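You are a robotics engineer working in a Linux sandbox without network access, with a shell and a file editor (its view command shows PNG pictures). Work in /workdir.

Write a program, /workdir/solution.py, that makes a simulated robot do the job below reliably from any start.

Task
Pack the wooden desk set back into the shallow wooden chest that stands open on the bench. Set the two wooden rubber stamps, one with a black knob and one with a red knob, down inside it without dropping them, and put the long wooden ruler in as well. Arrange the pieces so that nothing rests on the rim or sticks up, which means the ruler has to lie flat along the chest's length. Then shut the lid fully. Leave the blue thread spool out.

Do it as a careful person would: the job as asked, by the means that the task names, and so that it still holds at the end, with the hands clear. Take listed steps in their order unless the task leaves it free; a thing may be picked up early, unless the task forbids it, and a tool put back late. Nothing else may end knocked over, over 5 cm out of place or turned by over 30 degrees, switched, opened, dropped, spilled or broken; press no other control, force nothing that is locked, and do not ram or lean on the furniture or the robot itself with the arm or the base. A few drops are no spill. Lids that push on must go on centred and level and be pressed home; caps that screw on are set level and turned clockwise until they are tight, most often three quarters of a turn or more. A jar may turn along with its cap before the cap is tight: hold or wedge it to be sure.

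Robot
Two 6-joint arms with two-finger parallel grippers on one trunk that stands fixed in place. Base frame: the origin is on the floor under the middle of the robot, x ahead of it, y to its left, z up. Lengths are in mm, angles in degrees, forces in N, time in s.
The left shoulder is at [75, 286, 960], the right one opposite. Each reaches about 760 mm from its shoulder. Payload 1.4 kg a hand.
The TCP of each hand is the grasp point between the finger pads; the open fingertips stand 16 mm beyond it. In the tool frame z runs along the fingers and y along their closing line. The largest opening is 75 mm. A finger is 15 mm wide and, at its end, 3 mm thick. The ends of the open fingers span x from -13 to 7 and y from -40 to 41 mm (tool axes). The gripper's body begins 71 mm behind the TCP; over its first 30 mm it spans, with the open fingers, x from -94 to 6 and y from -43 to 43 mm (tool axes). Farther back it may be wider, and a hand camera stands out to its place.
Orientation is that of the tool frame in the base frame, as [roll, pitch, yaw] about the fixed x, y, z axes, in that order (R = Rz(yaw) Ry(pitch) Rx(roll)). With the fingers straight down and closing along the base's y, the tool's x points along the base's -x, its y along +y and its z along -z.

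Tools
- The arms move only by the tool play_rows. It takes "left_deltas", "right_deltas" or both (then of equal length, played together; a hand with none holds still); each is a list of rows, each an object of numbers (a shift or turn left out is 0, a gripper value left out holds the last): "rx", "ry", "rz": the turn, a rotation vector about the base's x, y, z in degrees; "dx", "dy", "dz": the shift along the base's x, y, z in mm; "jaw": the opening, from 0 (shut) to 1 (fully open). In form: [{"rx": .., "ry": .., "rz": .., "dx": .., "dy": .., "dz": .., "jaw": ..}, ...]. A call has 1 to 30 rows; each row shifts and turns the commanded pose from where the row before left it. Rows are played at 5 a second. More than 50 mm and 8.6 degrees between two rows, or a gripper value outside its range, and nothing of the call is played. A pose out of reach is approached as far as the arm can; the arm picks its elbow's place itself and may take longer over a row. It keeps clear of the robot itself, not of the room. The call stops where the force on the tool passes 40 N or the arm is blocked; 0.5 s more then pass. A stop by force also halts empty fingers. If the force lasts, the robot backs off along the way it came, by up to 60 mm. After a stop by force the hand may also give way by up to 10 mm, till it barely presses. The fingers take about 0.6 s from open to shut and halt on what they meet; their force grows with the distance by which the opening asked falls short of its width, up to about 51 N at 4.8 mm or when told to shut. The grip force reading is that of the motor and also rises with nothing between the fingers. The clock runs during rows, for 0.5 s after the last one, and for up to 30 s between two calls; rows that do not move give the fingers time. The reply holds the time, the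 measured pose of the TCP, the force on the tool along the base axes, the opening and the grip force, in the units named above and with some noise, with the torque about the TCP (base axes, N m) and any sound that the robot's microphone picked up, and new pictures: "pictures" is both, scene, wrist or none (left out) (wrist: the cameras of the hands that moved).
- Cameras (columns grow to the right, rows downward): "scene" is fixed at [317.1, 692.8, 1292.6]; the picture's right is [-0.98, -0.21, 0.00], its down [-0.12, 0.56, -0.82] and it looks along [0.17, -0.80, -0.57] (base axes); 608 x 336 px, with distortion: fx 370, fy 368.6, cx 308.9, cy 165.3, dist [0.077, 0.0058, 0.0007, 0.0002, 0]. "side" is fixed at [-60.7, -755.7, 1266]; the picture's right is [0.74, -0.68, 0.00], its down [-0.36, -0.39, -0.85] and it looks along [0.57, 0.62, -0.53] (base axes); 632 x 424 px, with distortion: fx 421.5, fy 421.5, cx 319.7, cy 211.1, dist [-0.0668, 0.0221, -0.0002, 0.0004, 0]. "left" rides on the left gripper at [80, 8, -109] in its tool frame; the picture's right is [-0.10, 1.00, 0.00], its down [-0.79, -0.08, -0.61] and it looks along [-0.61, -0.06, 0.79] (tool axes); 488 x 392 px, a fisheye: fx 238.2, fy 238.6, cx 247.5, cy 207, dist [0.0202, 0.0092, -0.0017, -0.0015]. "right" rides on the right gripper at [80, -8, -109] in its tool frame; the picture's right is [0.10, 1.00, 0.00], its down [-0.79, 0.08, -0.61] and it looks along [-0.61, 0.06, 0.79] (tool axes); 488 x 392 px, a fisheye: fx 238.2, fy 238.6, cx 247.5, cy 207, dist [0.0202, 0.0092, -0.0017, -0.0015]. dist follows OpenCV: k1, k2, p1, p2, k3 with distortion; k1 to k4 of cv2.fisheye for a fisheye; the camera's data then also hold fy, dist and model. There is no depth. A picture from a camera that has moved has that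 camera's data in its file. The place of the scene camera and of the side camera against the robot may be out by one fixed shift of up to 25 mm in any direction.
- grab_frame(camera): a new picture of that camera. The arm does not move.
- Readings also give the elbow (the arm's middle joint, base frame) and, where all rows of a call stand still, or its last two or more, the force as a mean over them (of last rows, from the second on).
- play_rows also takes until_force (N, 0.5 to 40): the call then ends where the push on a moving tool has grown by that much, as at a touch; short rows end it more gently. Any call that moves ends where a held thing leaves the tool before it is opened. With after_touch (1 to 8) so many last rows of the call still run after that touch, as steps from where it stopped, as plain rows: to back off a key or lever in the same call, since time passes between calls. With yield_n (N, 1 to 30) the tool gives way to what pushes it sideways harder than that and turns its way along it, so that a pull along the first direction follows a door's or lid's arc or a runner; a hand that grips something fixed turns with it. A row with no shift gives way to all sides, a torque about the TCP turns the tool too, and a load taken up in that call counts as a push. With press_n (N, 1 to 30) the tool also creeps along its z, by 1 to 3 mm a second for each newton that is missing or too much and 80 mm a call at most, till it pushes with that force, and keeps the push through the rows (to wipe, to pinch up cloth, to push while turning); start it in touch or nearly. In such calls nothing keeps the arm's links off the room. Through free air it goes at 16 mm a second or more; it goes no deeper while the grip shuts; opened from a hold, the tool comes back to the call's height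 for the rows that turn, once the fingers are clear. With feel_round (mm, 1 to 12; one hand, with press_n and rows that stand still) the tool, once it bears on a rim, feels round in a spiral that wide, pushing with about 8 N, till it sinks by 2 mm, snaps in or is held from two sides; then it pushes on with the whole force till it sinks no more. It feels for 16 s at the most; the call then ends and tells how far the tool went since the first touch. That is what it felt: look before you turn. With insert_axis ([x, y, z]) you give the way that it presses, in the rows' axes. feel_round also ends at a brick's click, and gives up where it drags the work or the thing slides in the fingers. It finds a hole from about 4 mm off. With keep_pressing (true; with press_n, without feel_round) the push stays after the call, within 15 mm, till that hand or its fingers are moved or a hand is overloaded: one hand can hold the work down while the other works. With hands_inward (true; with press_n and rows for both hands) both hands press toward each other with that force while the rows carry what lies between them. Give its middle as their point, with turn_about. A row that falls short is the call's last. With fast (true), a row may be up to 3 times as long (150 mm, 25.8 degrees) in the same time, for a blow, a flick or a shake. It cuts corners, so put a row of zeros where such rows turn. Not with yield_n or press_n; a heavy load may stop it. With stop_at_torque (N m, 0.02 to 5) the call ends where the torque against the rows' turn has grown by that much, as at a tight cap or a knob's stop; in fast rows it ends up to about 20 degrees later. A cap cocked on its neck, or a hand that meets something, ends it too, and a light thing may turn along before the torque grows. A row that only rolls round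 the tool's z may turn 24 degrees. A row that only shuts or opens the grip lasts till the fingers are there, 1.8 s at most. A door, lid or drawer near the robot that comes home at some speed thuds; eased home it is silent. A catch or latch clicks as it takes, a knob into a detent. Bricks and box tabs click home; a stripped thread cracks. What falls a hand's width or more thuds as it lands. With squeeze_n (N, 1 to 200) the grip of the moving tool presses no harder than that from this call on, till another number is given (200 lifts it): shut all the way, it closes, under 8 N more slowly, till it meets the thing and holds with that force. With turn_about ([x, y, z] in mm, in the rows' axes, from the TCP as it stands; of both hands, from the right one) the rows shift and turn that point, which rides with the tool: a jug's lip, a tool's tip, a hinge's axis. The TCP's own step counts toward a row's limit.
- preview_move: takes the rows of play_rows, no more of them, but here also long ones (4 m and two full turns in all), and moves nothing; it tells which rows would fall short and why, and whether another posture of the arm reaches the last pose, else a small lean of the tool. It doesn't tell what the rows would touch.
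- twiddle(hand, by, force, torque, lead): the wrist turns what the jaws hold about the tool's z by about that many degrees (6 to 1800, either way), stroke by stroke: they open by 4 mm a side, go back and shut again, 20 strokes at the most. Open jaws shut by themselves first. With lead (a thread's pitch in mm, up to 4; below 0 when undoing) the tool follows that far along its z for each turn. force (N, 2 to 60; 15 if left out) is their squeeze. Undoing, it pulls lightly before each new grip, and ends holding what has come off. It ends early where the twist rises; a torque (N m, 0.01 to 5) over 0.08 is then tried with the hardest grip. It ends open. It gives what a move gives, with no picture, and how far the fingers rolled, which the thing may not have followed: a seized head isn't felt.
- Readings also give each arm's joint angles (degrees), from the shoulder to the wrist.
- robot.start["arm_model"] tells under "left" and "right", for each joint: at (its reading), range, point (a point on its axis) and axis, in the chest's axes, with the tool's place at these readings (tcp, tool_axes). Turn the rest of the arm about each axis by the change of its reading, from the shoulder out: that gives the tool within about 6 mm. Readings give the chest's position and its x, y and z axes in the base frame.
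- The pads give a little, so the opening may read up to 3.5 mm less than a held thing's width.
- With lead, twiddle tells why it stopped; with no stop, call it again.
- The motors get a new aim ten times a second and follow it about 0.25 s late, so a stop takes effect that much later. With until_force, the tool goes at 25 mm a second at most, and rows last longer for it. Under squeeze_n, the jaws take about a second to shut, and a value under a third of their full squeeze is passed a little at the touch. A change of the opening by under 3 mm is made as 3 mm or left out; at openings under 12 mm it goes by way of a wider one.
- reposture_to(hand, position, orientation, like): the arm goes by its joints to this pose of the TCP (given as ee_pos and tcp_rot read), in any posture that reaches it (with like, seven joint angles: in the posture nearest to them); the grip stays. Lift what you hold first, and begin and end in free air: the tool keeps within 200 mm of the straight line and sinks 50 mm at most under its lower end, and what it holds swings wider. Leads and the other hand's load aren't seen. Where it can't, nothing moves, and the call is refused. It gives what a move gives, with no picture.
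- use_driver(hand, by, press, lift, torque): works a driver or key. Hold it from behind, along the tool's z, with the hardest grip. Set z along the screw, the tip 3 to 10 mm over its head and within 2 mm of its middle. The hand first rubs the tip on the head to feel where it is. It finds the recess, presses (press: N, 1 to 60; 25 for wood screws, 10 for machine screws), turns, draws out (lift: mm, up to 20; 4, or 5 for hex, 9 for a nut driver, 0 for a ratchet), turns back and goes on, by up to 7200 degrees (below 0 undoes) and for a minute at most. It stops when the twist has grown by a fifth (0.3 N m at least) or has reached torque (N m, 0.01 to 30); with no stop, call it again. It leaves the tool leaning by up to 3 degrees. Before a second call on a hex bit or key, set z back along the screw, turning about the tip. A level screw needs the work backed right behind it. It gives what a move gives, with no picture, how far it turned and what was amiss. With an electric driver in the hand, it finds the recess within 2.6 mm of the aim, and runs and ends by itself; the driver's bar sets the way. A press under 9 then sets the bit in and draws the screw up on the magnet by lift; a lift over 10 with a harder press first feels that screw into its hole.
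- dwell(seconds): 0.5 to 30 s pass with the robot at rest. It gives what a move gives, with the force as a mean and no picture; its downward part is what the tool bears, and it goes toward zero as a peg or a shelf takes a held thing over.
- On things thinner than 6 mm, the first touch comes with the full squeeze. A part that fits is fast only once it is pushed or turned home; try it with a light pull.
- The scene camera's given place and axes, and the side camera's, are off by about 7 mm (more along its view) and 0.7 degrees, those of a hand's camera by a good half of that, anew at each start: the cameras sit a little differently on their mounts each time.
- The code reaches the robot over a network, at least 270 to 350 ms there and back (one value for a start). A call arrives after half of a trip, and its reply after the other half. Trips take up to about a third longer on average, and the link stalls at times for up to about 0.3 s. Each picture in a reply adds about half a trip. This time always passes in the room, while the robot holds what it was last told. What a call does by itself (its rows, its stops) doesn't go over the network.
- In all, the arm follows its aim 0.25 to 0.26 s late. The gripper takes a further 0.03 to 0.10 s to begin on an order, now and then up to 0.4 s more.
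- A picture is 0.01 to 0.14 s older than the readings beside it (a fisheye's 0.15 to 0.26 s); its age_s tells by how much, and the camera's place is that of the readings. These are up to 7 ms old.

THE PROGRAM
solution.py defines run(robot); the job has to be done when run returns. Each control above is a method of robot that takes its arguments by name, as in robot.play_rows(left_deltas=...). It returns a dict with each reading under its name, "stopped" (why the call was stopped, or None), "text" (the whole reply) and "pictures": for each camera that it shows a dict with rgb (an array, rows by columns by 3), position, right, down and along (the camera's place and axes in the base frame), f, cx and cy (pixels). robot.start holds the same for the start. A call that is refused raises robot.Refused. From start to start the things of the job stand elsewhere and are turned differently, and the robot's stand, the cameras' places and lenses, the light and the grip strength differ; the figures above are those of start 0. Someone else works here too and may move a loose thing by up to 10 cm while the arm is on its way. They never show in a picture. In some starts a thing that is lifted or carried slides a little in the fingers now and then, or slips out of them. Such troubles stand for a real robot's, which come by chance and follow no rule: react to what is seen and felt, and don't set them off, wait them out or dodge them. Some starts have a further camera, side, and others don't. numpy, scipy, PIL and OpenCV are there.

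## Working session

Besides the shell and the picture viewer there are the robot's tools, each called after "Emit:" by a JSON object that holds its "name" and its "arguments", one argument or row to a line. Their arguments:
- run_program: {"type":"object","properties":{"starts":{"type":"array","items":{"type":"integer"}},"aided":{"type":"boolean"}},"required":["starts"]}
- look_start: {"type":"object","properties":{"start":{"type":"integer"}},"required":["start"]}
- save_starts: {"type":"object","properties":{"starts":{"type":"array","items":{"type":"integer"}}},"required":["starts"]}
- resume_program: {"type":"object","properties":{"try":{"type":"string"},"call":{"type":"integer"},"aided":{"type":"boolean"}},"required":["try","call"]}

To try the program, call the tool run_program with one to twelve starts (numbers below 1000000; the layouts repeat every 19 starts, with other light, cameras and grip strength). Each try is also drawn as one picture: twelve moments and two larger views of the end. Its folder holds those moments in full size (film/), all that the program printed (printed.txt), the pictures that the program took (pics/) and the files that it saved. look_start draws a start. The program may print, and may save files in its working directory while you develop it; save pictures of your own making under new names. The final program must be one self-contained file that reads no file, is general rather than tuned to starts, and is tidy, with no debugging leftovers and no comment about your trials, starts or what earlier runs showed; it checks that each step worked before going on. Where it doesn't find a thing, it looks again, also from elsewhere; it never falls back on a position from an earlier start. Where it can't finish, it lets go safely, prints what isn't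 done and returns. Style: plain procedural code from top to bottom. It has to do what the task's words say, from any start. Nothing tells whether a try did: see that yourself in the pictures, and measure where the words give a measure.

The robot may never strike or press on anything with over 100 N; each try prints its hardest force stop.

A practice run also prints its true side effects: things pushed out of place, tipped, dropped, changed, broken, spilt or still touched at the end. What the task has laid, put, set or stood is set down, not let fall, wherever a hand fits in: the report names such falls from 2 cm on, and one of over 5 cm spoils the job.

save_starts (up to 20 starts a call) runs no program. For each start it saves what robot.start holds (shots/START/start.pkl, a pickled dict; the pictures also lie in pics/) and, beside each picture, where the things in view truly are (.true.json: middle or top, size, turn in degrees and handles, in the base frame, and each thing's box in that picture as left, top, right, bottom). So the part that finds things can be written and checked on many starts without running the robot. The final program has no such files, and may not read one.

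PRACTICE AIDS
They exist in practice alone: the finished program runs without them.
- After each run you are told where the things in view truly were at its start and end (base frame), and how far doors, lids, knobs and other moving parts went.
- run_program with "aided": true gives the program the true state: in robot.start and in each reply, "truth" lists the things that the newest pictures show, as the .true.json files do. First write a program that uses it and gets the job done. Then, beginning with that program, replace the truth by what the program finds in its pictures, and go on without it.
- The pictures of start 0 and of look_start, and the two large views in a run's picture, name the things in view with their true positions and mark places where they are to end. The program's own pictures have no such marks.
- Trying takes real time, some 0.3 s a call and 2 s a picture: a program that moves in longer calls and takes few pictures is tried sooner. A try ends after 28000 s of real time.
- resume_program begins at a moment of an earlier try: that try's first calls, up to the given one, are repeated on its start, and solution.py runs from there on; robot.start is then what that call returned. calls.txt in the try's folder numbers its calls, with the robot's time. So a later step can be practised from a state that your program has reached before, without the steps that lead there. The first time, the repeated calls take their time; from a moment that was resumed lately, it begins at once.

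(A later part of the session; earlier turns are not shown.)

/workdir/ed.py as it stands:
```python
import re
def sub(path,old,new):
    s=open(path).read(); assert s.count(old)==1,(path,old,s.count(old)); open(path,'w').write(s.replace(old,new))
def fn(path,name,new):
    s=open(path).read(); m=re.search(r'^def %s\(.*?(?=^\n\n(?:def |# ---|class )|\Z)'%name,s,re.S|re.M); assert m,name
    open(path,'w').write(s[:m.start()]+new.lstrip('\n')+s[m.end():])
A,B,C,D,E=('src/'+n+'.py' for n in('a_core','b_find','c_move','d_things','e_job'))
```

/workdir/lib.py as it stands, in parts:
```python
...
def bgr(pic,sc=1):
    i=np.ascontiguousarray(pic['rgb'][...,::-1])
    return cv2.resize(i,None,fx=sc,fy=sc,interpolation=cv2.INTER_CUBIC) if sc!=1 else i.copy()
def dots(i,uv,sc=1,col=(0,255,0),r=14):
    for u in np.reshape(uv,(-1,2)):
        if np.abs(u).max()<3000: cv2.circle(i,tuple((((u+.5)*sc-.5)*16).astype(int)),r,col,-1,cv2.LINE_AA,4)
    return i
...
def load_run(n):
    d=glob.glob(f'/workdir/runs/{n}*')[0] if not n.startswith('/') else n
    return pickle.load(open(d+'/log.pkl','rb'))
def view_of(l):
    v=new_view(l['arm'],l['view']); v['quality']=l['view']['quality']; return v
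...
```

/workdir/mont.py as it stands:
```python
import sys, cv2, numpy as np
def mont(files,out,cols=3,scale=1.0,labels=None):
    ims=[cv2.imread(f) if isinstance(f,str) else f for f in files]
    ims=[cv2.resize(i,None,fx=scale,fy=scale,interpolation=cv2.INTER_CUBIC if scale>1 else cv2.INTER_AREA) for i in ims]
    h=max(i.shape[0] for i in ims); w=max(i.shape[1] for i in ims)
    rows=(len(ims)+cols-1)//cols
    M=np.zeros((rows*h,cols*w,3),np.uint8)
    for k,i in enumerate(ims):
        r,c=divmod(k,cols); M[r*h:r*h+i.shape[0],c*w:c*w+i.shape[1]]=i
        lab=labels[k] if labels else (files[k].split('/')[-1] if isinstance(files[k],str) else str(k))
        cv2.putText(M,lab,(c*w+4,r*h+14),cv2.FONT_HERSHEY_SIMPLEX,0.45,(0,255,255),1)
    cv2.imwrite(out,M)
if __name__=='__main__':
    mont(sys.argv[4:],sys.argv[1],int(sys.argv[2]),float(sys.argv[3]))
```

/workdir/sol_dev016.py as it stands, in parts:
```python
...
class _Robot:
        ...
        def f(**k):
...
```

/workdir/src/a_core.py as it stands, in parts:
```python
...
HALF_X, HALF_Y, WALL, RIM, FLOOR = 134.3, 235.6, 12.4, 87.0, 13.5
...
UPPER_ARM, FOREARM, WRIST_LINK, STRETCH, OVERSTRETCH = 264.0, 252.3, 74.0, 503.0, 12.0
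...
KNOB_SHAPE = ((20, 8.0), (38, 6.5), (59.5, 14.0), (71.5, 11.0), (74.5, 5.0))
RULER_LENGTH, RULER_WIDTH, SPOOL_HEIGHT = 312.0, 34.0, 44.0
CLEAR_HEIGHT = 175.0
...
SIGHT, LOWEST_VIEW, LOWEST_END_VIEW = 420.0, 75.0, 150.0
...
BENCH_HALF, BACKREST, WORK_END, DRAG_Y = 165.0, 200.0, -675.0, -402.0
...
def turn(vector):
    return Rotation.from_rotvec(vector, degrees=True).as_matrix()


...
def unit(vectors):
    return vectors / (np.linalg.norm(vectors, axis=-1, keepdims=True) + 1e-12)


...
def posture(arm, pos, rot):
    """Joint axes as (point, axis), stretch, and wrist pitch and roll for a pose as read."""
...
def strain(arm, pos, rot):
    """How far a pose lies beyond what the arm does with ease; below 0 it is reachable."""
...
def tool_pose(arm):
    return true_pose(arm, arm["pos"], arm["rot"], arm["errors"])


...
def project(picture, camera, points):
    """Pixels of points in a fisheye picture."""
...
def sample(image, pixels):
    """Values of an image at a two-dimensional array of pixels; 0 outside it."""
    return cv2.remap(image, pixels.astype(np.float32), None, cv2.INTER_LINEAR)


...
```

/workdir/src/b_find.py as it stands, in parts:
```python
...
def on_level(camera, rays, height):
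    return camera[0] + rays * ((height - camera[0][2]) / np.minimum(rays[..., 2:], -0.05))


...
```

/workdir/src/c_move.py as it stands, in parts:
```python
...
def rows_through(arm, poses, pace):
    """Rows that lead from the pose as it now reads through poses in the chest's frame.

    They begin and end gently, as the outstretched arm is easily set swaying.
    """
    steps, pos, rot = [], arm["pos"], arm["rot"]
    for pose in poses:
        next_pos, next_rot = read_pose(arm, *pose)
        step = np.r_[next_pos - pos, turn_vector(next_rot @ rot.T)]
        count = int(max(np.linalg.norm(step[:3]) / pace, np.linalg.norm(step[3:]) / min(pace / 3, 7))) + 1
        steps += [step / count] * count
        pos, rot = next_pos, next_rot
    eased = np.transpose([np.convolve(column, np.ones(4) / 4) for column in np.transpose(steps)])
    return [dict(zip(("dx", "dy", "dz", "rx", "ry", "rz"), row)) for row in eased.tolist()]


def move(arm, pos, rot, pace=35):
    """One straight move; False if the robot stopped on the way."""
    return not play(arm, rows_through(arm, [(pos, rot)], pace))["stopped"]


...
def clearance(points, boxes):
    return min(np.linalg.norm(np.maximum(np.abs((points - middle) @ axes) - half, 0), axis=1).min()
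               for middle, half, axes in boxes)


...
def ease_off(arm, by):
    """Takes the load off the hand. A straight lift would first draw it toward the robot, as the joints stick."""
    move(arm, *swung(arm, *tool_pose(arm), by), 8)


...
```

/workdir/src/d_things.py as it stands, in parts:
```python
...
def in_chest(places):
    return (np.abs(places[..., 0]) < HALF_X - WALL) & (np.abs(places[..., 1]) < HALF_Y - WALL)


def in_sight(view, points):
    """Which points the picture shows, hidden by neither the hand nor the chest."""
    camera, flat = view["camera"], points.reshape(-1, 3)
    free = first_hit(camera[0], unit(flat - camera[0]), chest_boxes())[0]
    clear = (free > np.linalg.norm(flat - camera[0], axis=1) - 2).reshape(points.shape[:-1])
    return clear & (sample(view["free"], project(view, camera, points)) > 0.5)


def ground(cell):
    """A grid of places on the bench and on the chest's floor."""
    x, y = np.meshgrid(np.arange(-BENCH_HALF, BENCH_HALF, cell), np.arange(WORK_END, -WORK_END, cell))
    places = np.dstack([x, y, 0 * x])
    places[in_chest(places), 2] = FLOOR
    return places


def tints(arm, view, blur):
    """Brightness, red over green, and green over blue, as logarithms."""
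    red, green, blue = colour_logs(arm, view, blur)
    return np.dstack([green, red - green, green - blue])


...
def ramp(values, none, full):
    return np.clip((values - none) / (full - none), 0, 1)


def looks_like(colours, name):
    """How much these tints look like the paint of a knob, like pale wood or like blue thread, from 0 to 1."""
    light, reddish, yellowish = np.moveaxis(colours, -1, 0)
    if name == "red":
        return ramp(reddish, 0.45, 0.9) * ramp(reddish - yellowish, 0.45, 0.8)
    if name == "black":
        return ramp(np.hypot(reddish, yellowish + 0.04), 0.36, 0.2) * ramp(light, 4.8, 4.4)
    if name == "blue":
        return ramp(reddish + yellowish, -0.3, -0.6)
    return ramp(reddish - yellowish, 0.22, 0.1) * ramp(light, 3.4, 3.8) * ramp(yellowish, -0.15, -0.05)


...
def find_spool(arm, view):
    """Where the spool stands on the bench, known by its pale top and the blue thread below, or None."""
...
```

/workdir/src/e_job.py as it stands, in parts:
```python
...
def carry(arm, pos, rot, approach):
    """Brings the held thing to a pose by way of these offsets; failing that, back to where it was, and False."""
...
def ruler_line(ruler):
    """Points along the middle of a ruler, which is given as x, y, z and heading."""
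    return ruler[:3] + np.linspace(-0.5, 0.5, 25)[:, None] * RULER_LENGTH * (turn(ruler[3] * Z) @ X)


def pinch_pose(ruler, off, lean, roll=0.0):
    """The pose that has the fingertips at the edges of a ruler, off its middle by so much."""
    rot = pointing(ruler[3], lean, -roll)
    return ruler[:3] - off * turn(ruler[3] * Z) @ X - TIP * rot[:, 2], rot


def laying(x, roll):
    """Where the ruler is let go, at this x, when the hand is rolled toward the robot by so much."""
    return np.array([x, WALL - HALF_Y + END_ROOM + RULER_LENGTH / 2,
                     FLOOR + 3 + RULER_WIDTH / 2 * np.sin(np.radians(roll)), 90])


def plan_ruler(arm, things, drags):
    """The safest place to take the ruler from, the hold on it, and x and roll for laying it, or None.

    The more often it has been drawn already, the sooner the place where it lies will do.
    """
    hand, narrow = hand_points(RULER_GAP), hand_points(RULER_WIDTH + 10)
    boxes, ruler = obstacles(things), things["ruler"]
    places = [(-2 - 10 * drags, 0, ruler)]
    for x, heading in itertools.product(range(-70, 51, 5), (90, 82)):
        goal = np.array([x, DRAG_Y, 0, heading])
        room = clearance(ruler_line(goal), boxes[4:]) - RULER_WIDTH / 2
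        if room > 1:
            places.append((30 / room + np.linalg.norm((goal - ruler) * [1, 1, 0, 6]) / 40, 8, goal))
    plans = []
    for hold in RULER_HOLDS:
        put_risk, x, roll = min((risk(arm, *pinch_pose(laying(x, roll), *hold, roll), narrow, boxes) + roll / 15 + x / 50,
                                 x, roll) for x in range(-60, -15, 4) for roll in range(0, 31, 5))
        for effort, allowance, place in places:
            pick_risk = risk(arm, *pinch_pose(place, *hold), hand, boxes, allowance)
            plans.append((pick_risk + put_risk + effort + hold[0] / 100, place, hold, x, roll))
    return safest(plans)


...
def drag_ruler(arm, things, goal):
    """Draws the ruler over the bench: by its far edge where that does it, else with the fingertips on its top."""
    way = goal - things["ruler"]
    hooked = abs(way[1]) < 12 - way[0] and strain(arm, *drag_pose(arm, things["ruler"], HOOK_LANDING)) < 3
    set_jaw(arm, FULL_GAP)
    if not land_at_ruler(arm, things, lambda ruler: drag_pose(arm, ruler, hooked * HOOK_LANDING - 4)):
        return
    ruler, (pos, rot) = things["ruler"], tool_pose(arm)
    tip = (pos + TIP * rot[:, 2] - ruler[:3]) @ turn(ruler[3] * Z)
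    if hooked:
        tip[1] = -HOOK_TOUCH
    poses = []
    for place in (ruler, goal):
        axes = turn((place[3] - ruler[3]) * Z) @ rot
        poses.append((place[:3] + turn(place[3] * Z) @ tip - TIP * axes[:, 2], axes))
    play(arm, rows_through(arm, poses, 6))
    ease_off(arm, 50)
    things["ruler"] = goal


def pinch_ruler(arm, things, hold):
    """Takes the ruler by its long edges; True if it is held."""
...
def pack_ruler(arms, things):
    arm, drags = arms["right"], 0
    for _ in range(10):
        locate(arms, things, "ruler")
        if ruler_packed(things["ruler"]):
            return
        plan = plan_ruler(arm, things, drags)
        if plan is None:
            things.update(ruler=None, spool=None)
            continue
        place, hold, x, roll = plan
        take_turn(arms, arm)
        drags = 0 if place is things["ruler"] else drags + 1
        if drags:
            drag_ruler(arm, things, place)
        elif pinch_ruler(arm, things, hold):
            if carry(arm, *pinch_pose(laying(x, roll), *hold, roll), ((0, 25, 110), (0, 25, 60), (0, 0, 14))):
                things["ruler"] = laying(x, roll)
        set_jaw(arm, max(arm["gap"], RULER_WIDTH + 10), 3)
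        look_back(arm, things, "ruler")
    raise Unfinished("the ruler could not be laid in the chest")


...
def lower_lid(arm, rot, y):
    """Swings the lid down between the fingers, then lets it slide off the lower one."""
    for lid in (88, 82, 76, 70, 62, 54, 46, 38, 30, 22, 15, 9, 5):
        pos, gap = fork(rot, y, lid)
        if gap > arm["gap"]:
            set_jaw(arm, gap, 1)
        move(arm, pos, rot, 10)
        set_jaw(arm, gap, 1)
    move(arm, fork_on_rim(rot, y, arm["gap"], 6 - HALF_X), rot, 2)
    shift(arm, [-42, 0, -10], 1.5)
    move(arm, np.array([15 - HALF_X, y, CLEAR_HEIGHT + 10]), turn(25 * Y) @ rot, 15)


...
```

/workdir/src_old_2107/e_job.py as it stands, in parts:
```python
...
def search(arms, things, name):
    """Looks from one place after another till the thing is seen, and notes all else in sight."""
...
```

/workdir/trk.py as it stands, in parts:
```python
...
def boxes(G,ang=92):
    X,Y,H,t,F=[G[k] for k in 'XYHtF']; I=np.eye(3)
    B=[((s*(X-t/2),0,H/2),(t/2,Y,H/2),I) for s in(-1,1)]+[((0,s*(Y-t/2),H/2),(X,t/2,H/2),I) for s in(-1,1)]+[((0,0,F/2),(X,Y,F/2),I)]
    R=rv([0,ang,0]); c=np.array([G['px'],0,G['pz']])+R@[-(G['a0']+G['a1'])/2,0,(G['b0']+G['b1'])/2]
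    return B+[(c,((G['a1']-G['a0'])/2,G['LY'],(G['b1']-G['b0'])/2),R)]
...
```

Emit:
{"name": "resume_program", "arguments": {
  "try": "026_start125",
  "call": 189,
  "aided": true
}}

```text
start 125: the program ran to its end; ended at 444 s after 19 calls; force stops 0; side effects: none; picture: runs/027_start125/film.png
truly, at the start (base frame, mm): rubber stamp middle [440.0, -140.0, 492.0], turned -90.0 degrees; silverware chest top [540.0, 185.0, 468.0], turned -90.0 degrees; rubber stamp middle [440.0, -260.0, 492.0], turned -90.0 degrees; ruler middle [540.0, -240.0, 456.0], turned -90.0 degrees; silverware chest lid middle [693.0, 185.0, 681.0], turned to 92.0 degrees (shut 0.0, open 92.0)
truly, at the end (base frame, mm): rubber stamp middle [597.0, 119.0, 504.0], turned -74.0 degrees; silverware chest top [540.0, 185.0, 468.0], turned -90.0 degrees; rubber stamp middle [597.0, 254.0, 504.0], turned -103.0 degrees; ruler middle [511.0, -217.0, 456.0], turned -98.0 degrees; silverware chest lid middle [693.0, 185.0, 681.0], turned to 92.0 degrees (shut 0.0, open 92.0); thread spool middle [440.0, -380.0, 477.0], turned -90.0 degrees; picture frame middle [528.0, -565.0, 594.0], turned -87.0 degrees; picture frame middle [526.0, -568.0, 658.0], turned -94.0 degrees; picture frame middle [510.0, -571.0, 571.0], turned -92.0 degrees; picture frame middle [518.0, -578.0, 614.0], turned -95.0 degrees; picture frame middle [524.0, -588.0, 635.0], turned -84.0 degrees; picture frame middle [518.0, -577.0, 550.0], turned -89.0 degrees; picture frame middle [513.0, -571.0, 530.0], turned -91.0 degrees; picture frame middle [512.0, -573.0, 507.0], turned -88.0 degrees; picture frame middle [513.0, -574.0, 486.0], turned -90.0 degrees; picture frame middle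 [520.0, -572.0, 466.0], turned -90.0 degrees
truly, parts that move: silverware chest lid turns from 0 (shut) to 92 (open) degrees: 92 at the start, 92 to 92 on the way, 92 at the end
start tip [ -28.  -508.5   11.4] J [109.7  31.3  42.8] F [-0.1  0.  -1. ] 59.9 ru [ -29. -402.   82.] 
     0.246 [ -31.6 -514.6   26.3] [ -16.9 -403.6    0.    82.3] [ -87. -576.   -0.]
     0.248 [ -31.5 -514.6   26.4] [ -16.9 -403.6    0.    82.3] [ -84. -576.   -0.]
     0.229 [ -31.4 -514.6   26.4] [ -16.9 -403.6    0.    82.3] [ -84. -576.   -0.]
     0.231 [ -31.3 -514.7   26.5] [ -16.9 -403.6    0.    82.3] [ -84. -576.   -0.]
up tip [ -23.4 -509.6   33.2] J [102.4  41.9  38.5] F [-2.3  1.   0.3] 59.9 ru [ -29. -402.   82.] 
     0.232 [ -32.1 -515.1   47.1] None [ -60. -570.   -0.]
     0.237 [ -28.6 -515.5   48.8] [ -24.6 -402.6    0.    82.3] [ -96. -570.   -0.]
up tip [ -25.4 -509.5   51.1] J [97.4 48.1 37.7] F [ 3.6  0.1 -3.5] 59.9 ru [ -29. -402.   82.] 
     0.238 [ -30.4 -515.5   66. ] [ -29. -402.    0.   82.] [-102. -570.   -0.]
     0.246 [ -30.4 -515.5   66. ] [ -27.  -402.3    0.    82. ] [ -99. -570.   -0.]
up tip [ -23.9 -509.    71. ] J [93.  52.9 37.4] F [ 4.6 -0.6 -3.8] 59.9 ru [ -29. -402.   82.] 
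     0.231 [ -27.5 -514.9   85.7] [ -28.7 -402.     0.    82. ] [-102. -570.   -0.]
     0.245 [ -27.5 -514.9   85.7] [ -28.7 -402.     0.    82. ] [-102. -570.   -0.]
rise tip [ -23.1 -509.2  160.7] J [75.6 67.1 40.7] F [ 5.1 -2.1 -4.1] 59.9 ru [ -29. -402.   82.] 
     0.226 [ -26.6 -515.4  175.7] [ -31.  -407.8    0.    82. ] None
     0.251 [ -26.6 -515.4  175.7] [ -30.9 -406.8    0.    82. ] None
     0.246 [ -26.7 -515.4  175.8] [ -30.9 -406.8    0.    82. ] None
     0.225 [ -26.7 -515.4  175.8] [ -30.9 -406.8    0.    82. ] None
```

```bash
cd /workdir && cat t48.py | head -40; python3 - <<'E'
from ed import *
sub(C,'''    They begin and end gently, as the outstretched arm is easily set swaying.
    """
    steps, pos, rot = [], arm["pos"], arm["rot"]
''','''    They begin and end gently, and an outstretched arm, which is easily set swaying, gets time to settle.
    """
    steps, pos, rot = [], arm["pos"], arm["rot"]
''')
sub(C,'''        pos, rot = next_pos, next_rot
    eased =''','''        pos, rot = next_pos, next_rot
    if max(posture(arm, pos, rot)[1], posture(arm, arm["pos"], arm["rot"])[1]) > STRETCH - 10:
        steps += [np.zeros(6)] * 8
    eased =''')
sub(E,'''    places = [(-2 - 10 * drags, 0, ruler)]
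    for x, heading in itertools.product(range(-70, 51, 5), (90, 82)):
        goal = np.array([x, DRAG_Y, 0, heading])
        room = clearance(ruler_line(goal), boxes[4:]) - RULER_WIDTH / 2
        if room > 1:
            places.append((30 / room + np.linalg.norm((goal - ruler) * [1, 1, 0, 6]) / 40, 8, goal))
''','''    spool = np.array([np.inf, 0, 0] if things["spool"] is None else things["spool"])
    places = [(-2 - 10 * drags, 9, ruler)]
    for x, heading in itertools.product(range(-70, 51, 5), (90, 82, 75)):
        goal = np.array([x, DRAG_Y, 0, heading])
        room = SPOOL_RADIUS if things["spool"] is None else clearance(
            things["spool"][None], [(goal[:3], [RULER_LENGTH / 2, RULER_WIDTH / 2, 3], turn(heading * Z))]) - SPOOL_RADIUS
        if room > 1:
            places.append((45 / room + np.linalg.norm((goal - ruler) * [1, 1, 0, 6]) / 40, 12, goal))
'''.replace('''    spool = np.array([np.inf, 0, 0] if things["spool"] is None else things["spool"])
''',''))
sub(E,'''        room = SPOOL_RADIUS if things["spool"] is None else clearance(
            things["spool"][None], [(goal[:3], [RULER_LENGTH / 2, RULER_WIDTH / 2, 3], turn(heading * Z))]) - SPOOL_RADIUS
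''','''        outline = (goal[:3], [RULER_LENGTH / 2, RULER_WIDTH / 2, 3], turn(heading * Z))
        room = 25 if things["spool"] is None else clearance(things["spool"][None], [outline]) - SPOOL_RADIUS
''')
sub(A,"RULER_LENGTH, RULER_WIDTH, SPOOL_HEIGHT = 312.0, 34.0, 44.0","RULER_LENGTH, RULER_WIDTH, SPOOL_HEIGHT, SPOOL_RADIUS = 312.0, 34.0, 44.0, 17.0")
sub(E,'''    ease_off(arm, 50)
    things["ruler"] = goal
''','''    ease_off(arm, 50)
''')
sub(E,'''            drag_ruler(arm, things, place)
        elif pinch_ruler(arm, things, hold):
            if carry(arm, *pinch_pose(laying(x, roll), *hold, roll), ((0, 25, 110), (0, 25, 60), (0, 0, 14))):
                things["ruler"] = laying(x, roll)
''','''            drag_ruler(arm, things, place)
            things["ruler"] = None
            continue
        if pinch_ruler(arm, things, hold):
            if carry(arm, *pinch_pose(laying(x, roll), *hold, roll), ((0, 25, 110), (0, 25, 60), (0, 0, 14))):
                things["ruler"] = laying(x, roll)
''')
sub(E,'''    move(arm, np.array([15 - HALF_X, y, CLEAR_HEIGHT + 10]), turn(25 * Y) @ rot, 15)
''','''    move(arm, tool_pose(arm)[0] + [18, 0, 8], turn(12 * Y) @ rot, 8)
    move(arm, np.array([34 - HALF_X, y, CLEAR_HEIGHT + 10]), turn(25 * Y) @ rot, 15)
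''')
E
cat > t72.py <<'E'
from lib import *
import os,re
for pre in sys.argv[1:]:
  for d in sorted(glob.glob(f'/workdir/runs/{pre}*')):
    D=load_run(d); T=open(d+'/trace.txt').read(); m=re.search(r'\[(\d+) [\d.]+\] plan_ruler.*?-> (.*?) at',T)
    if not m: continue
    n=int(m[1]); Ls=[x for x in D['looks'] if x['arm']['side']=='right' and x['n']<=n]; arm=Ls[-1]['arm']
    sp=None
    for l in Ls[-6:]:
        s=find_spool(l['arm'],view_of(l)); sp=s if s is not None else sp
    th=dict(black=np.array([55,-70,FLOOR]),red=np.array([55,70,FLOOR]),spool=sp,ruler=np.array([0,-431,0,90.]))
    p=plan_ruler(arm,th,0)
    print(os.path.basename(d),int(d.split('start')[-1])%19,'was',m[2],'now',p,'spool',sp,'strain %.0f'%strain(arm,*pinch_pose(p[0],*p[1])) if p else '',flush=True)
E
(OMP_NUM_THREADS=1 python3 t72.py 026 022 > o1.txt &  OMP_NUM_THREADS=1 python3 t72.py 023 > o2.txt; wait); cat o1.txt o2.txt | sed 's/array//g; s/np.float64//g'
```

```text
from lib import *
from multiprocessing import Pool
import copy
def pool_arms():
    out=[]
    for run in sorted(glob.glob('/workdir/runs/01[2346]_*')):
        D=load_run(run); arms={}
        for l in D['looks'][:7]: arms[l['arm']['side']]=l['arm']
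        out.append((run[-8:],D['c'],arms))
    return out
def moved(c,arms,cx,cy):
    A={k:copy.deepcopy(arms[k]) for k in('left','right')}
    for a in A.values(): a['errors'][6:8]+=c[:2]-[cx,cy]
    return A
def sim(arms,things):
    s=''; t0=time.process_time()
    for colour in COLOURS:
        for _ in range(4):
            if stamp_packed(things[colour]): break
            p=plan_stamp(arms,things,colour)
            if p is None: return s+' FAIL '+colour
            arm,pick,spot,put=p; b=obstacles(things,colour); h=hand_points(STAMP_GAP)
            s+=' %s%s(%d,%d)l%d[%d,%d]'%(colour[0],arm['side'][0].upper(),*spot[:2],round(np.degrees(np.arccos(-pick[2,2]))),100/risk(arm,things[colour]+60*Z,pick,h,b),100/risk(arm,spot+60*Z,put,h,b)); things[colour]=spot
    arm=arms['right']
    for _ in range(3):
        p=plan_ruler(arm,things,0)
        if p is None: return s+' FAIL ruler'
        place,hold,x,roll=p
        if place is things['ruler']: break
        s+=' drag(%d,h%d)'%(place[0],place[3]); things['ruler']=place.astype(float)
    b=obstacles(things)
    s+=' %s x%d r%d [%d,%d]'%(hold,x,roll,100/risk(arm,*pinch_pose(place,*hold),hand_points(60),b),100/risk(arm,*pinch_pose(laying(x,roll),*hold,roll),hand_points(44),b))
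    return s+' %.0fs'%(time.process_time()-t0)
def std(): return dict(black=np.array([-100.,-326,0]),red=np.array([-100.,-446,0]),spool=np.array([-100.,-565,0]),ruler=np.array([0,-426,0,90.]))
def f(a):
    (name,c,arms),(cx,cy)=a
    A=moved(c,arms,cx,cy)
    return '%s %d,%d j4 %.1f/%.1f'%(name[-3:],cx,cy,A['right']['errors'][3],A['left']['errors'][3])+sim(A,std())
if __name__=='__main__':
    P_=sorted(pool_arms(),key=lambda r:r[2]['right']['errors'][3])
026_start125 11 was ([ -35. -402.    0.   82.],(100,25),-24,30) now (([ -20., -402.,    0.,   75.]), (100, 30), -32, 25) spool [ -93. -558.   -0.] strain -3
026_start129 15 was ([  -1.  -430.9    0.    90. ],(40,5),-48,0) now (([   0., -431.,    0.,   90.]), (40, 5), -48, 0) spool [ -93. -579.   -0.] strain -33
026_start134 1 was ([ -20. -402.    0.   90.],(100,20),-24,20) now (([ -25., -402.,    0.,   90.]), (100, 20), -24, 20) spool [ -93. -573.   -0.] strain -20
026_start139 6 was ([  20. -402.    0.   82.],(40,5),-48,0) now (([  25., -402.,    0.,   82.]), (40, 5), -48, 0) spool [ -90. -582.   -0.] strain -30
026_start144 11 was ([ -70. -402.    0.   90.],(100,25),-24,30) now (([ -40., -402.,    0.,   75.]), (100, 25), -24, 30) spool [ 105. -264.    0.] strain -21
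026_start148 15 was ([  -0.  -430.6    0.    90. ],(40,5),-48,0) now (([   0., -431.,    0.,   90.]), (40, 5), -48, 0) spool [ -93. -579.   -0.] strain -31
026_start153 1 was ([ -25. -402.    0.   90.],(100,20),-24,20) now (([ -30., -402.,    0.,   90.]), (100, 20), -24, 20) spool None strain -24
026_start163 11 was ([ -45. -402.    0.   82.],(100,25),-24,30) now (([ -35., -402.,    0.,   75.]), (100, 25), -24, 30) spool [-117. -558.   -0.] strain -15
022_start117 3 was ([ -50. -402.    0.   90.],(60,10),-20,25) now (([ -40., -402.,    0.,   75.]), (100, 20), -36, 10) spool [ -96. -573.   -0.] strain -16
022_start120 6 was ([  20. -402.    0.   82.],(40,5),-48,0) now (([  25., -402.,    0.,   82.]), (40, 5), -48, 0) spool [ -93. -579.   -0.] strain -30
022_start124 10 was ([ -40. -402.    0.   90.],(100,20),-20,25) now (([ -45., -402.,    0.,   90.]), (100, 20), -20, 25) spool [ -93. -573.   -0.] strain -19
022_start125 11 was ([ -35. -402.    0.   82.],(100,25),-24,30) now (([ -20., -402.,    0.,   75.]), (100, 30), -32, 25) spool [ -93. -558.   -0.] strain -3
022_start127 13 was ([ -50. -402.    0.   90.],(60,10),-20,25) now (([ -45., -402.,    0.,   75.]), (100, 20), -32, 10) spool [ -93. -576.   -0.] strain -22
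022_start129 15 was ([  -1.  -432.1    0.    90. ],(40,5),-48,0) now (([   0., -431.,    0.,   90.]), (40, 5), -48, 0) spool [ -93. -579.   -0.] strain -33
023_start125 11 was ([ -40. -402.    0.   82.],(100,25),-24,30) now (([ -30., -402.,    0.,   75.]), (100, 25), -24, 30) spool [-102. -573.   -0.] strain -13
023_start129 15 was ([  -1.  -432.1    0.    90. ],(40,5),-48,0) now (([   0., -431.,    0.,   90.]), (40, 5), -48, 0) spool [ -93. -579.   -0.] strain -33
023_start131 17 was ([ -35. -402.    0.   90.],(100,20),-20,25) now (([ -40., -402.,    0.,   90.]), (100, 20), -20, 25) spool [ -90. -576.   -0.] strain -22
023_start132 18 was ([ -40. -402.    0.   90.],(60,10),-32,15) now (([ -45., -402.,    0.,   90.]), (60, 10), -32, 15) spool [ -96. -576.   -0.] strain -26
023_start133 0 was ([ -40. -402.    0.   90.],(60,10),-36,15) now (([ -45., -402.,    0.,   90.]), (60, 10), -36, 15) spool [ -93. -573.   -0.] strain -23
023_start135 2 was ([ -45. -402.    0.   90.],(100,20),-20,25) now (([  -5., -402.,    0.,   75.]), (100, 25), -28, 20) spool [ -96. -573.   -0.] strain -15
023_start136 3 was ([ -50. -402.    0.   90.],(60,10),-20,25) now (([ -45., -402.,    0.,   75.]), (100, 20), -36, 10) spool [ -93. -576.   -0.] strain -20
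023_start144 11 was ([ -40. -402.    0.   82.],(100,25),-24,30) now (([ -35., -402.,    0.,   75.]), (100, 25), -24, 30) spool [ -99. -576.   -0.] strain -17
023_start146 13 was ([ -50. -402.    0.   90.],(60,10),-28,20) now (([ -55., -402.,    0.,   90.]), (60, 10), -28, 20) spool [ -96. -573.   -0.] strain -19
```

```bash
cd /workdir && cat > t73.py <<'E'
from lib import *
import os
R=[]
for pre in sys.argv[1:]:
  for d in sorted(glob.glob(f'/workdir/runs/{pre}*')):
    D=load_run(d); s=''
    for i,l in enumerate(D['looks']):
        if l['caller'] in('line_up',) or i<6: continue
        v=view_of(l); p=find_spool(l['arm'],v)
        if p is not None:
            e=p[:2]-[-100,-565]; dist=np.linalg.norm(v['camera'][0]-[-100,-565,20]); s+=' %d:%.2f(%d,%d)d%d'%(i,v['dbg'],*e,dist)
    print(os.path.basename(d)[-3:],s,flush=True)
E
(OMP_NUM_THREADS=1 python3 t73.py 026 > o1.txt &  OMP_NUM_THREADS=1 python3 t73.py 023_start13 > o2.txt; wait); cat o1.txt o2.txt
```

```text
125  7:0.56(28,160)d389 14:0.47(7,7)d109 25:0.58(7,-5)d207 27:0.63(4,-2)d281 28:0.36(1,-5)d159 29:0.29(37,-20)d102 31:0.47(1,-5)d159 33:0.40(1,-5)d154 34:0.55(16,-11)d117 36:0.42(1,-5)d160 37:0.57(16,-11)d112 43:0.27(1,-5)d157 44:0.66(1,-5)d107
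129  12:0.78(4,-8)d267 13:0.95(4,-11)d230 14:1.00(7,-14)d211
134  13:0.70(4,-5)d248 14:0.83(4,-5)d214 15:0.96(7,-8)d190 29:0.63(-2,-2)d184 30:0.85(-2,-2)d147
139  7:0.93(7,-14)d334 12:0.94(4,-11)d269 13:1.00(10,-17)d239
144  7:0.75(37,175)d371 9:0.30(40,316)d346 12:0.96(-2,-8)d224 13:0.96(-2,-8)d195 16:0.33(205,301)d410 25:0.78(-5,-5)d155 26:1.00(1,-5)d113
148  12:0.75(4,-8)d266 13:0.83(4,-11)d232 14:0.93(7,-14)d213
153  7:0.26(13,160)d394 28:0.33(1,-2)d182 29:0.81(-2,-5)d145
163  12:0.82(-2,-5)d228 13:0.97(1,-8)d198 14:0.45(-17,7)d180 25:0.91(1,-11)d211 27:0.52(1,-8)d286 28:0.28(-2,-5)d159 29:0.81(4,-5)d117
131  12:0.56(4,-5)d250 13:0.86(4,-8)d210 14:0.97(10,-11)d188 26:0.53(-8,1)d148
132  12:0.57(1,-8)d265 13:0.89(4,-8)d229 14:0.97(4,-11)d207 25:0.25(-2,-5)d178 26:0.74(-2,-5)d131
133  12:0.54(4,-5)d262 13:0.91(4,-8)d220 14:0.99(7,-8)d200
134 
135  17:0.69(4,-8)d233 18:0.91(4,-8)d198 19:1.00(4,-8)d176 30:0.47(-2,-5)d171 31:0.98(-5,-2)d131
136  12:0.55(1,-5)d259 13:0.85(1,-8)d226 14:0.92(7,-11)d204 27:0.43(-2,-5)d122
```

```bash
cd /workdir && cat > t74.py <<'E'
from lib import *
ims=[]
for run,i in (('026_start125',7),('026_start144',7),('026_start144',16),('026_start153',7),('026_start153',13),('026_start125',13)):
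    l=load_run(run)['looks'][i]; v=view_of(l); p=find_spool(l['arm'],v); im=bgr(v)
    if p is not None: dots(im,project(v,v['camera'],p+np.arange(0,45,11)[:,None]*Z),1,(0,0,255),24)
    dots(im,project(v,v['camera'],np.array([-100,-565,0])+np.arange(0,45,11)[:,None]*Z),1,(0,255,0),16)
    print(run,i,p,v.get('dbg')); ims.append(im)
cv2.imwrite('v/a.png',np.vstack([np.hstack(ims[:3]),np.hstack(ims[3:])]))
E
python3 t74.py
```

```text
026_start125 7 [ -72. -405.   -0.] 0.56302655
026_start144 7 [ -63. -390.   -0.] 0.74569833
026_start144 16 [ 105. -264.    0.] 0.3300797
026_start153 7 [ -87. -405.   -0.] 0.2552449
026_start153 13 None 0.0
026_start125 13 None 0.0
```

View /workdir/v/a.png

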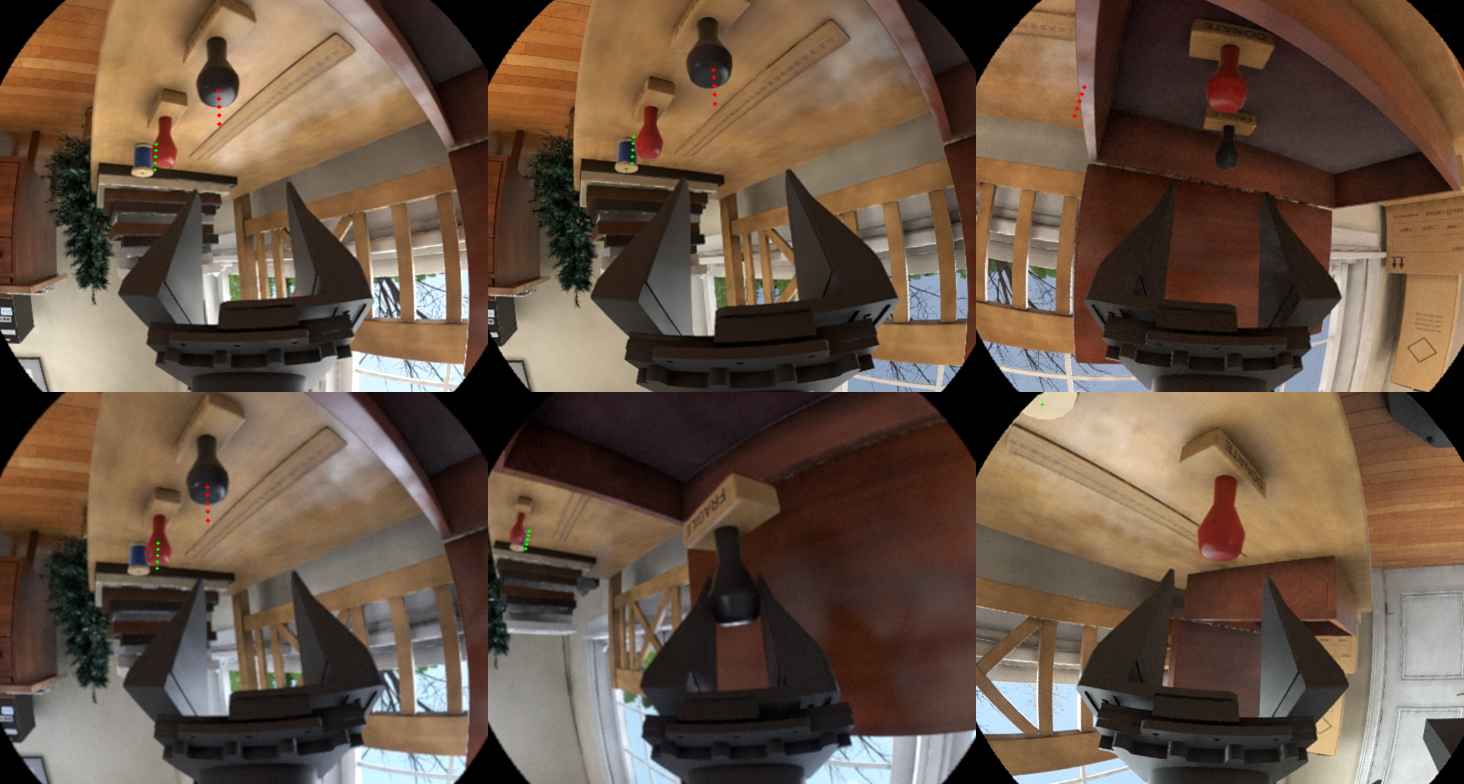

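```bash
cd /workdir && cat > t73.py <<'E'
from lib import *
import os
R=[]
for pre in sys.argv[1:]:
  for d in sorted(glob.glob(f'/workdir/runs/{pre}*')):
    D=load_run(d); s=''
    for i,l in enumerate(D['looks']):
        if l['caller'] in('line_up',) or i<6: continue
        v=view_of(l); p=find_spool(l['arm'],v)
        if p is not None:
            cam=v['camera']; toward=unit((cam[0]-p)*[1,1,0])
            th=np.array([p+h*Z+14*toward@turn(a*Z) for h in(7,14,21,28) for a in(-50,-25,0,25,50)])
            c=np.median(sample(tints(l['arm'],v,0.7),project(v,cam,th[None]))[0],0)
            e=p[:2]-[-100,-565]; s+=' %s%d:%.2f[%.1f %.2f %.2f]'%('FALSE'*int(np.linalg.norm(e)>50),i,v['dbg'],*c)
    print(os.path.basename(d)[-3:],s,flush=True)
E
(OMP_NUM_THREADS=1 python3 t73.py 026 > o1.txt &  OMP_NUM_THREADS=1 python3 t73.py 022 > o2.txt; wait); cat o1.txt o2.txt | cut -c1-330
```

```text
125  FALSE7:0.56[4.7 -0.29 -0.21] 14:0.47[4.4 -0.14 -0.19] 25:0.58[4.2 -0.26 -0.41] 27:0.63[4.2 -0.22 -0.37] 28:0.36[4.2 -0.14 -0.28] 29:0.29[4.5 -0.13 -0.24] 31:0.47[4.1 -0.14 -0.33] 33:0.40[4.2 -0.14 -0.29] 34:0.55[4.1 -0.17 -0.29] 36:0.42[4.0 -0.13 -0.31] 37:0.57[4.1 -0.17 -0.31] 43:0.27[4.2 -0.14 -0.25] 44:0.66[4.0 -0.15 -0.
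129  12:0.78[4.1 -0.19 -0.37] 13:0.95[4.0 -0.29 -0.46] 14:1.00[4.0 -0.31 -0.48]
134  13:0.70[4.1 -0.18 -0.37] 14:0.83[4.0 -0.23 -0.41] 15:0.96[3.9 -0.32 -0.47] 29:0.63[4.0 -0.17 -0.35] 30:0.85[3.7 -0.25 -0.42]
139  7:0.93[4.0 -0.27 -0.46] 12:0.94[4.0 -0.29 -0.45] 13:1.00[4.1 -0.33 -0.53]
144  FALSE7:0.75[3.9 -0.27 -0.28] FALSE9:0.30[5.0 -0.20 -0.21] 12:0.96[4.3 -0.28 -0.48] 13:0.96[4.1 -0.30 -0.52] FALSE16:0.33[5.0 -0.20 -0.24] 25:0.78[4.0 -0.16 -0.44] 26:1.00[3.8 -0.24 -0.51]
148  12:0.75[4.0 -0.24 -0.38] 13:0.83[4.0 -0.23 -0.44] 14:0.93[3.9 -0.32 -0.47]
153  FALSE7:0.26[4.1 -0.21 -0.17] 28:0.33[4.2 -0.16 -0.24] 29:0.81[3.8 -0.24 -0.41]
163  12:0.82[4.4 -0.20 -0.39] 13:0.97[4.3 -0.29 -0.49] 14:0.45[4.5 -0.07 -0.15] 25:0.91[4.2 -0.24 -0.43] 27:0.52[4.4 -0.15 -0.32] 28:0.28[4.3 -0.12 -0.27] 29:0.81[3.9 -0.17 -0.42]
117  12:0.66[4.0 -0.20 -0.35] 13:0.87[3.9 -0.27 -0.43] 14:0.95[3.8 -0.30 -0.50] 24:0.28[4.1 -0.08 -0.18]
120  7:0.83[4.0 -0.26 -0.44] 8:0.40[4.5 -0.01 -0.11] 12:0.81[4.1 -0.21 -0.39] 13:0.98[4.0 -0.31 -0.49] 29:0.26[4.7 0.07 0.20]
124  FALSE7:0.61[4.6 -0.29 -0.23] FALSE8:0.34[5.3 -0.20 -0.23] 12:0.85[4.2 -0.21 -0.40] 13:0.94[4.2 -0.22 -0.48] 14:1.00[4.0 -0.31 -0.54] 25:0.50[4.3 -0.16 -0.31] 26:0.91[3.9 -0.26 -0.45]
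125  FALSE7:0.71[4.9 -0.31 -0.24] 14:0.43[4.5 -0.09 -0.20] 26:0.46[4.4 -0.13 -0.27] 27:0.31[4.2 -0.16 -0.25] 28:0.76[3.9 -0.19 -0.36]
127  12:0.52[3.9 -0.14 -0.35] 13:0.92[3.8 -0.28 -0.44] 14:0.98[3.6 -0.31 -0.47] 24:0.52[4.0 -0.18 -0.31] 26:0.30[4.0 -0.09 -0.32]
129  12:0.78[4.2 -0.18 -0.39] 13:0.94[4.0 -0.28 -0.44] 14:0.99[4.0 -0.30 -0.48] 17:0.33[4.2 -0.12 -0.28]
```

```bash
cd /workdir && python3 - <<'E'
from ed import *
sub(D,"return ramp(reddish + yellowish, -0.3, -0.6)","return ramp(reddish + yellowish, -0.3, -0.6) * ramp(reddish - yellowish, 0.02, 0.1)")
E
sed -i "s/^for run,i in .*/for run,i in (('026_start125',6),('026_start144',6),('026_start129',6),('026_start153',6),('026_start139',6),('026_start125',24)):/" t74.py; python3 t74.py
```

```text
026_start125 6 None 0.07048979
026_start144 6 None 0.07415812
026_start129 6 None 0.19966337
026_start153 6 None 0.0867682
026_start139 6 None 0.21053684
026_start125 24 None 0.052827746
```

View /workdir/v/a.png

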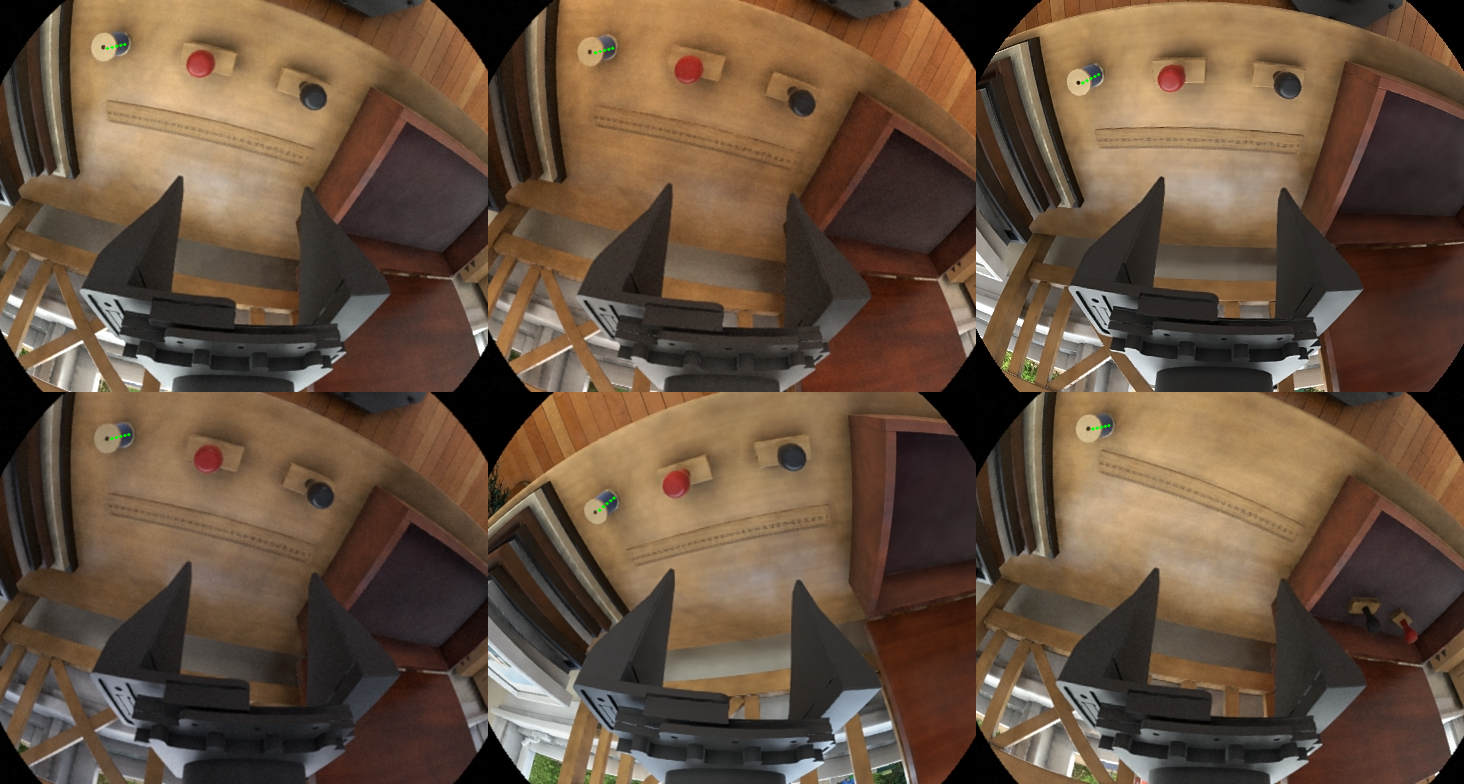

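```bash
cd /workdir && python3 - <<'E'
from lib import *
D=load_run('026_start125')
for n,k,r in D['log']:
    s=[e for e in r.get('truth',[]) if 'spool' in e['name']]
    if s: print(s[0]); break
from ed import *
from ed import D as DD
fn(DD,'find_spool','''
def find_spool(arm, view):
    """Where the spool stands on the bench, known by its pale top and the blue thread below, or None."""
    camera, places, colours = view["camera"], ground(2), tints(arm, view, 0.7)
    near = (np.linalg.norm(places - camera[0], axis=2) < SIGHT) & (unit(places - camera[0])[..., 2] < -0.5)
    places = places[near & in_sight(view, places + SPOOL_HEIGHT / 2 * Z) & ~in_chest(places)][:30000]
    if not len(places):
        return None
    toward = unit((camera[0] - places) * [1, 1, 0])
    thread = np.stack([places + height * Z + 16 * toward @ turn(angle * Z)
                       for height in range(8, 37, 4) for angle in (-50, -25, 0, 25, 50)], 1)
    top = places[:, None] + [SPOOL_HEIGHT * Z + 14 * turn(angle * Z) @ X for angle in range(0, 360, 45)]
    sights = on_level(camera, unit(thread - camera[0]), SPOOL_HEIGHT - 4) - places[:, None]
    bare = np.linalg.norm(sights[..., :2], axis=2) > SPOOL_RADIUS + 1.5
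    blue, pale = (looks_like(sample(colours, project(view, camera, points)), name)
                  for points, name in ((thread, "blue"), (top, "pale")))
    likeness = (blue * bare).sum(1) / (bare.sum(1) + 2) * pale.mean(1) ** 2
    view["dbg"] = likeness.max()
    return places[likeness.argmax()] if likeness.max() > 0.0 else None
''')
E
cat > t73.py <<'E'
from lib import *
import os
R=[]
for pre in sys.argv[1:]:
  for d in sorted(glob.glob(f'/workdir/runs/{pre}*')):
    D=load_run(d); s=''; t=time.time()
    for i,l in enumerate(D['looks']):
        if l['caller'] in('line_up',) or i<6: continue
        v=view_of(l); p=find_spool(l['arm'],v)
        if p is not None and v['dbg']>0.08:
            e=p[:2]-[-100,-565]; s+=' %s%d:%.2f(%d,%d)'%('FALSE'*int(np.linalg.norm(e)>50),i,v['dbg'],*e)
    print(os.path.basename(d)[-3:],s,'%.0fs'%(time.time()-t),flush=True)
E
(OMP_NUM_THREADS=1 python3 t73.py 026 > o1.txt &  OMP_NUM_THREADS=1 python3 t73.py 022 > o2.txt; wait); cat o1.txt o2.txt | cut -c1-330
```

```text
{'name': 'thread spool', 'centre': [440.0, -380.0, 477.0], 'size': [34.0, 32.0, 44.0], 'yaw': -90.0, 'tilt': 0, 'foot_top_z': [455.0, 499.0]}
125  14:0.35(7,8) 25:0.51(7,-2) 27:0.55(5,-6) 28:0.28(-1,-8) 29:0.23(33,-22) 31:0.34(-1,-4) 33:0.30(3,-2) 34:0.38(15,-12) 36:0.31(-1,-6) 37:0.38(15,-16) 43:0.21(-1,-6) 44:0.46(5,-4) 6s
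129  6:0.16(-3,-10) 7:0.12(21,8) 12:0.53(5,-8) 13:0.71(3,-6) 14:0.76(3,-8) 17:0.17(1,-10) 18:0.14(11,10) 2s
134  6:0.11(5,-4) 13:0.51(5,-4) 14:0.60(3,-2) 15:0.71(3,-2) 29:0.47(-1,-6) 30:0.63(3,-2) 4s
139  6:0.16(-1,-12) 7:0.69(5,-6) 8:0.23(-1,18) 12:0.66(5,-8) 13:0.79(5,-10) 3s
144  12:0.68(-3,-6) 13:0.74(-3,-4) 14:0.23(-25,20) 25:0.63(-5,-4) 26:0.79(-1,-4) 3s
148  12:0.51(1,-10) 13:0.61(3,-6) 14:0.73(-1,-10) 18:0.12(3,8) 2s
153  28:0.22(-3,-10) 29:0.59(1,-8) 3s
163  6:0.12(-3,-10) 12:0.57(-3,-8) 13:0.73(-3,-4) 14:0.49(-17,8) 25:0.66(1,-6) 26:0.12(7,24) 27:0.39(3,-6) 28:0.23(-5,-8) 29:0.53(3,-8) 4s
117  12:0.45(3,-6) 13:0.65(1,-4) 14:0.73(1,-4) 24:0.23(11,0) 26:0.13(1,4) 4s
120  6:0.14(-3,-12) 7:0.59(7,-8) 8:0.30(1,12) 12:0.55(7,-10) 13:0.71(3,-12) 14:0.09(-5,32) 29:0.20(-1,12) 5s
124  6:0.12(3,-6) 12:0.61(-1,-6) 13:0.69(3,-2) 14:0.81(3,-6) 25:0.36(-5,-4) 26:0.65(-5,-4) 3s
125  6:0.08(-7,-8) 14:0.35(5,6) 26:0.43(7,0) 27:0.20(-5,-8) 28:0.50(9,-8) 4s
127  6:0.12(-5,-8) 12:0.35(-1,-8) 13:0.66(1,-4) 14:0.69(-1,-8) 24:0.37(1,-6) 26:0.23(-5,-10) 3s
129  6:0.11(5,-4) 7:0.18(13,14) 12:0.54(5,-8) 13:0.68(3,-6) 14:0.74(3,-6) 17:0.25(-1,2) 18:0.21(9,8) 3s
```

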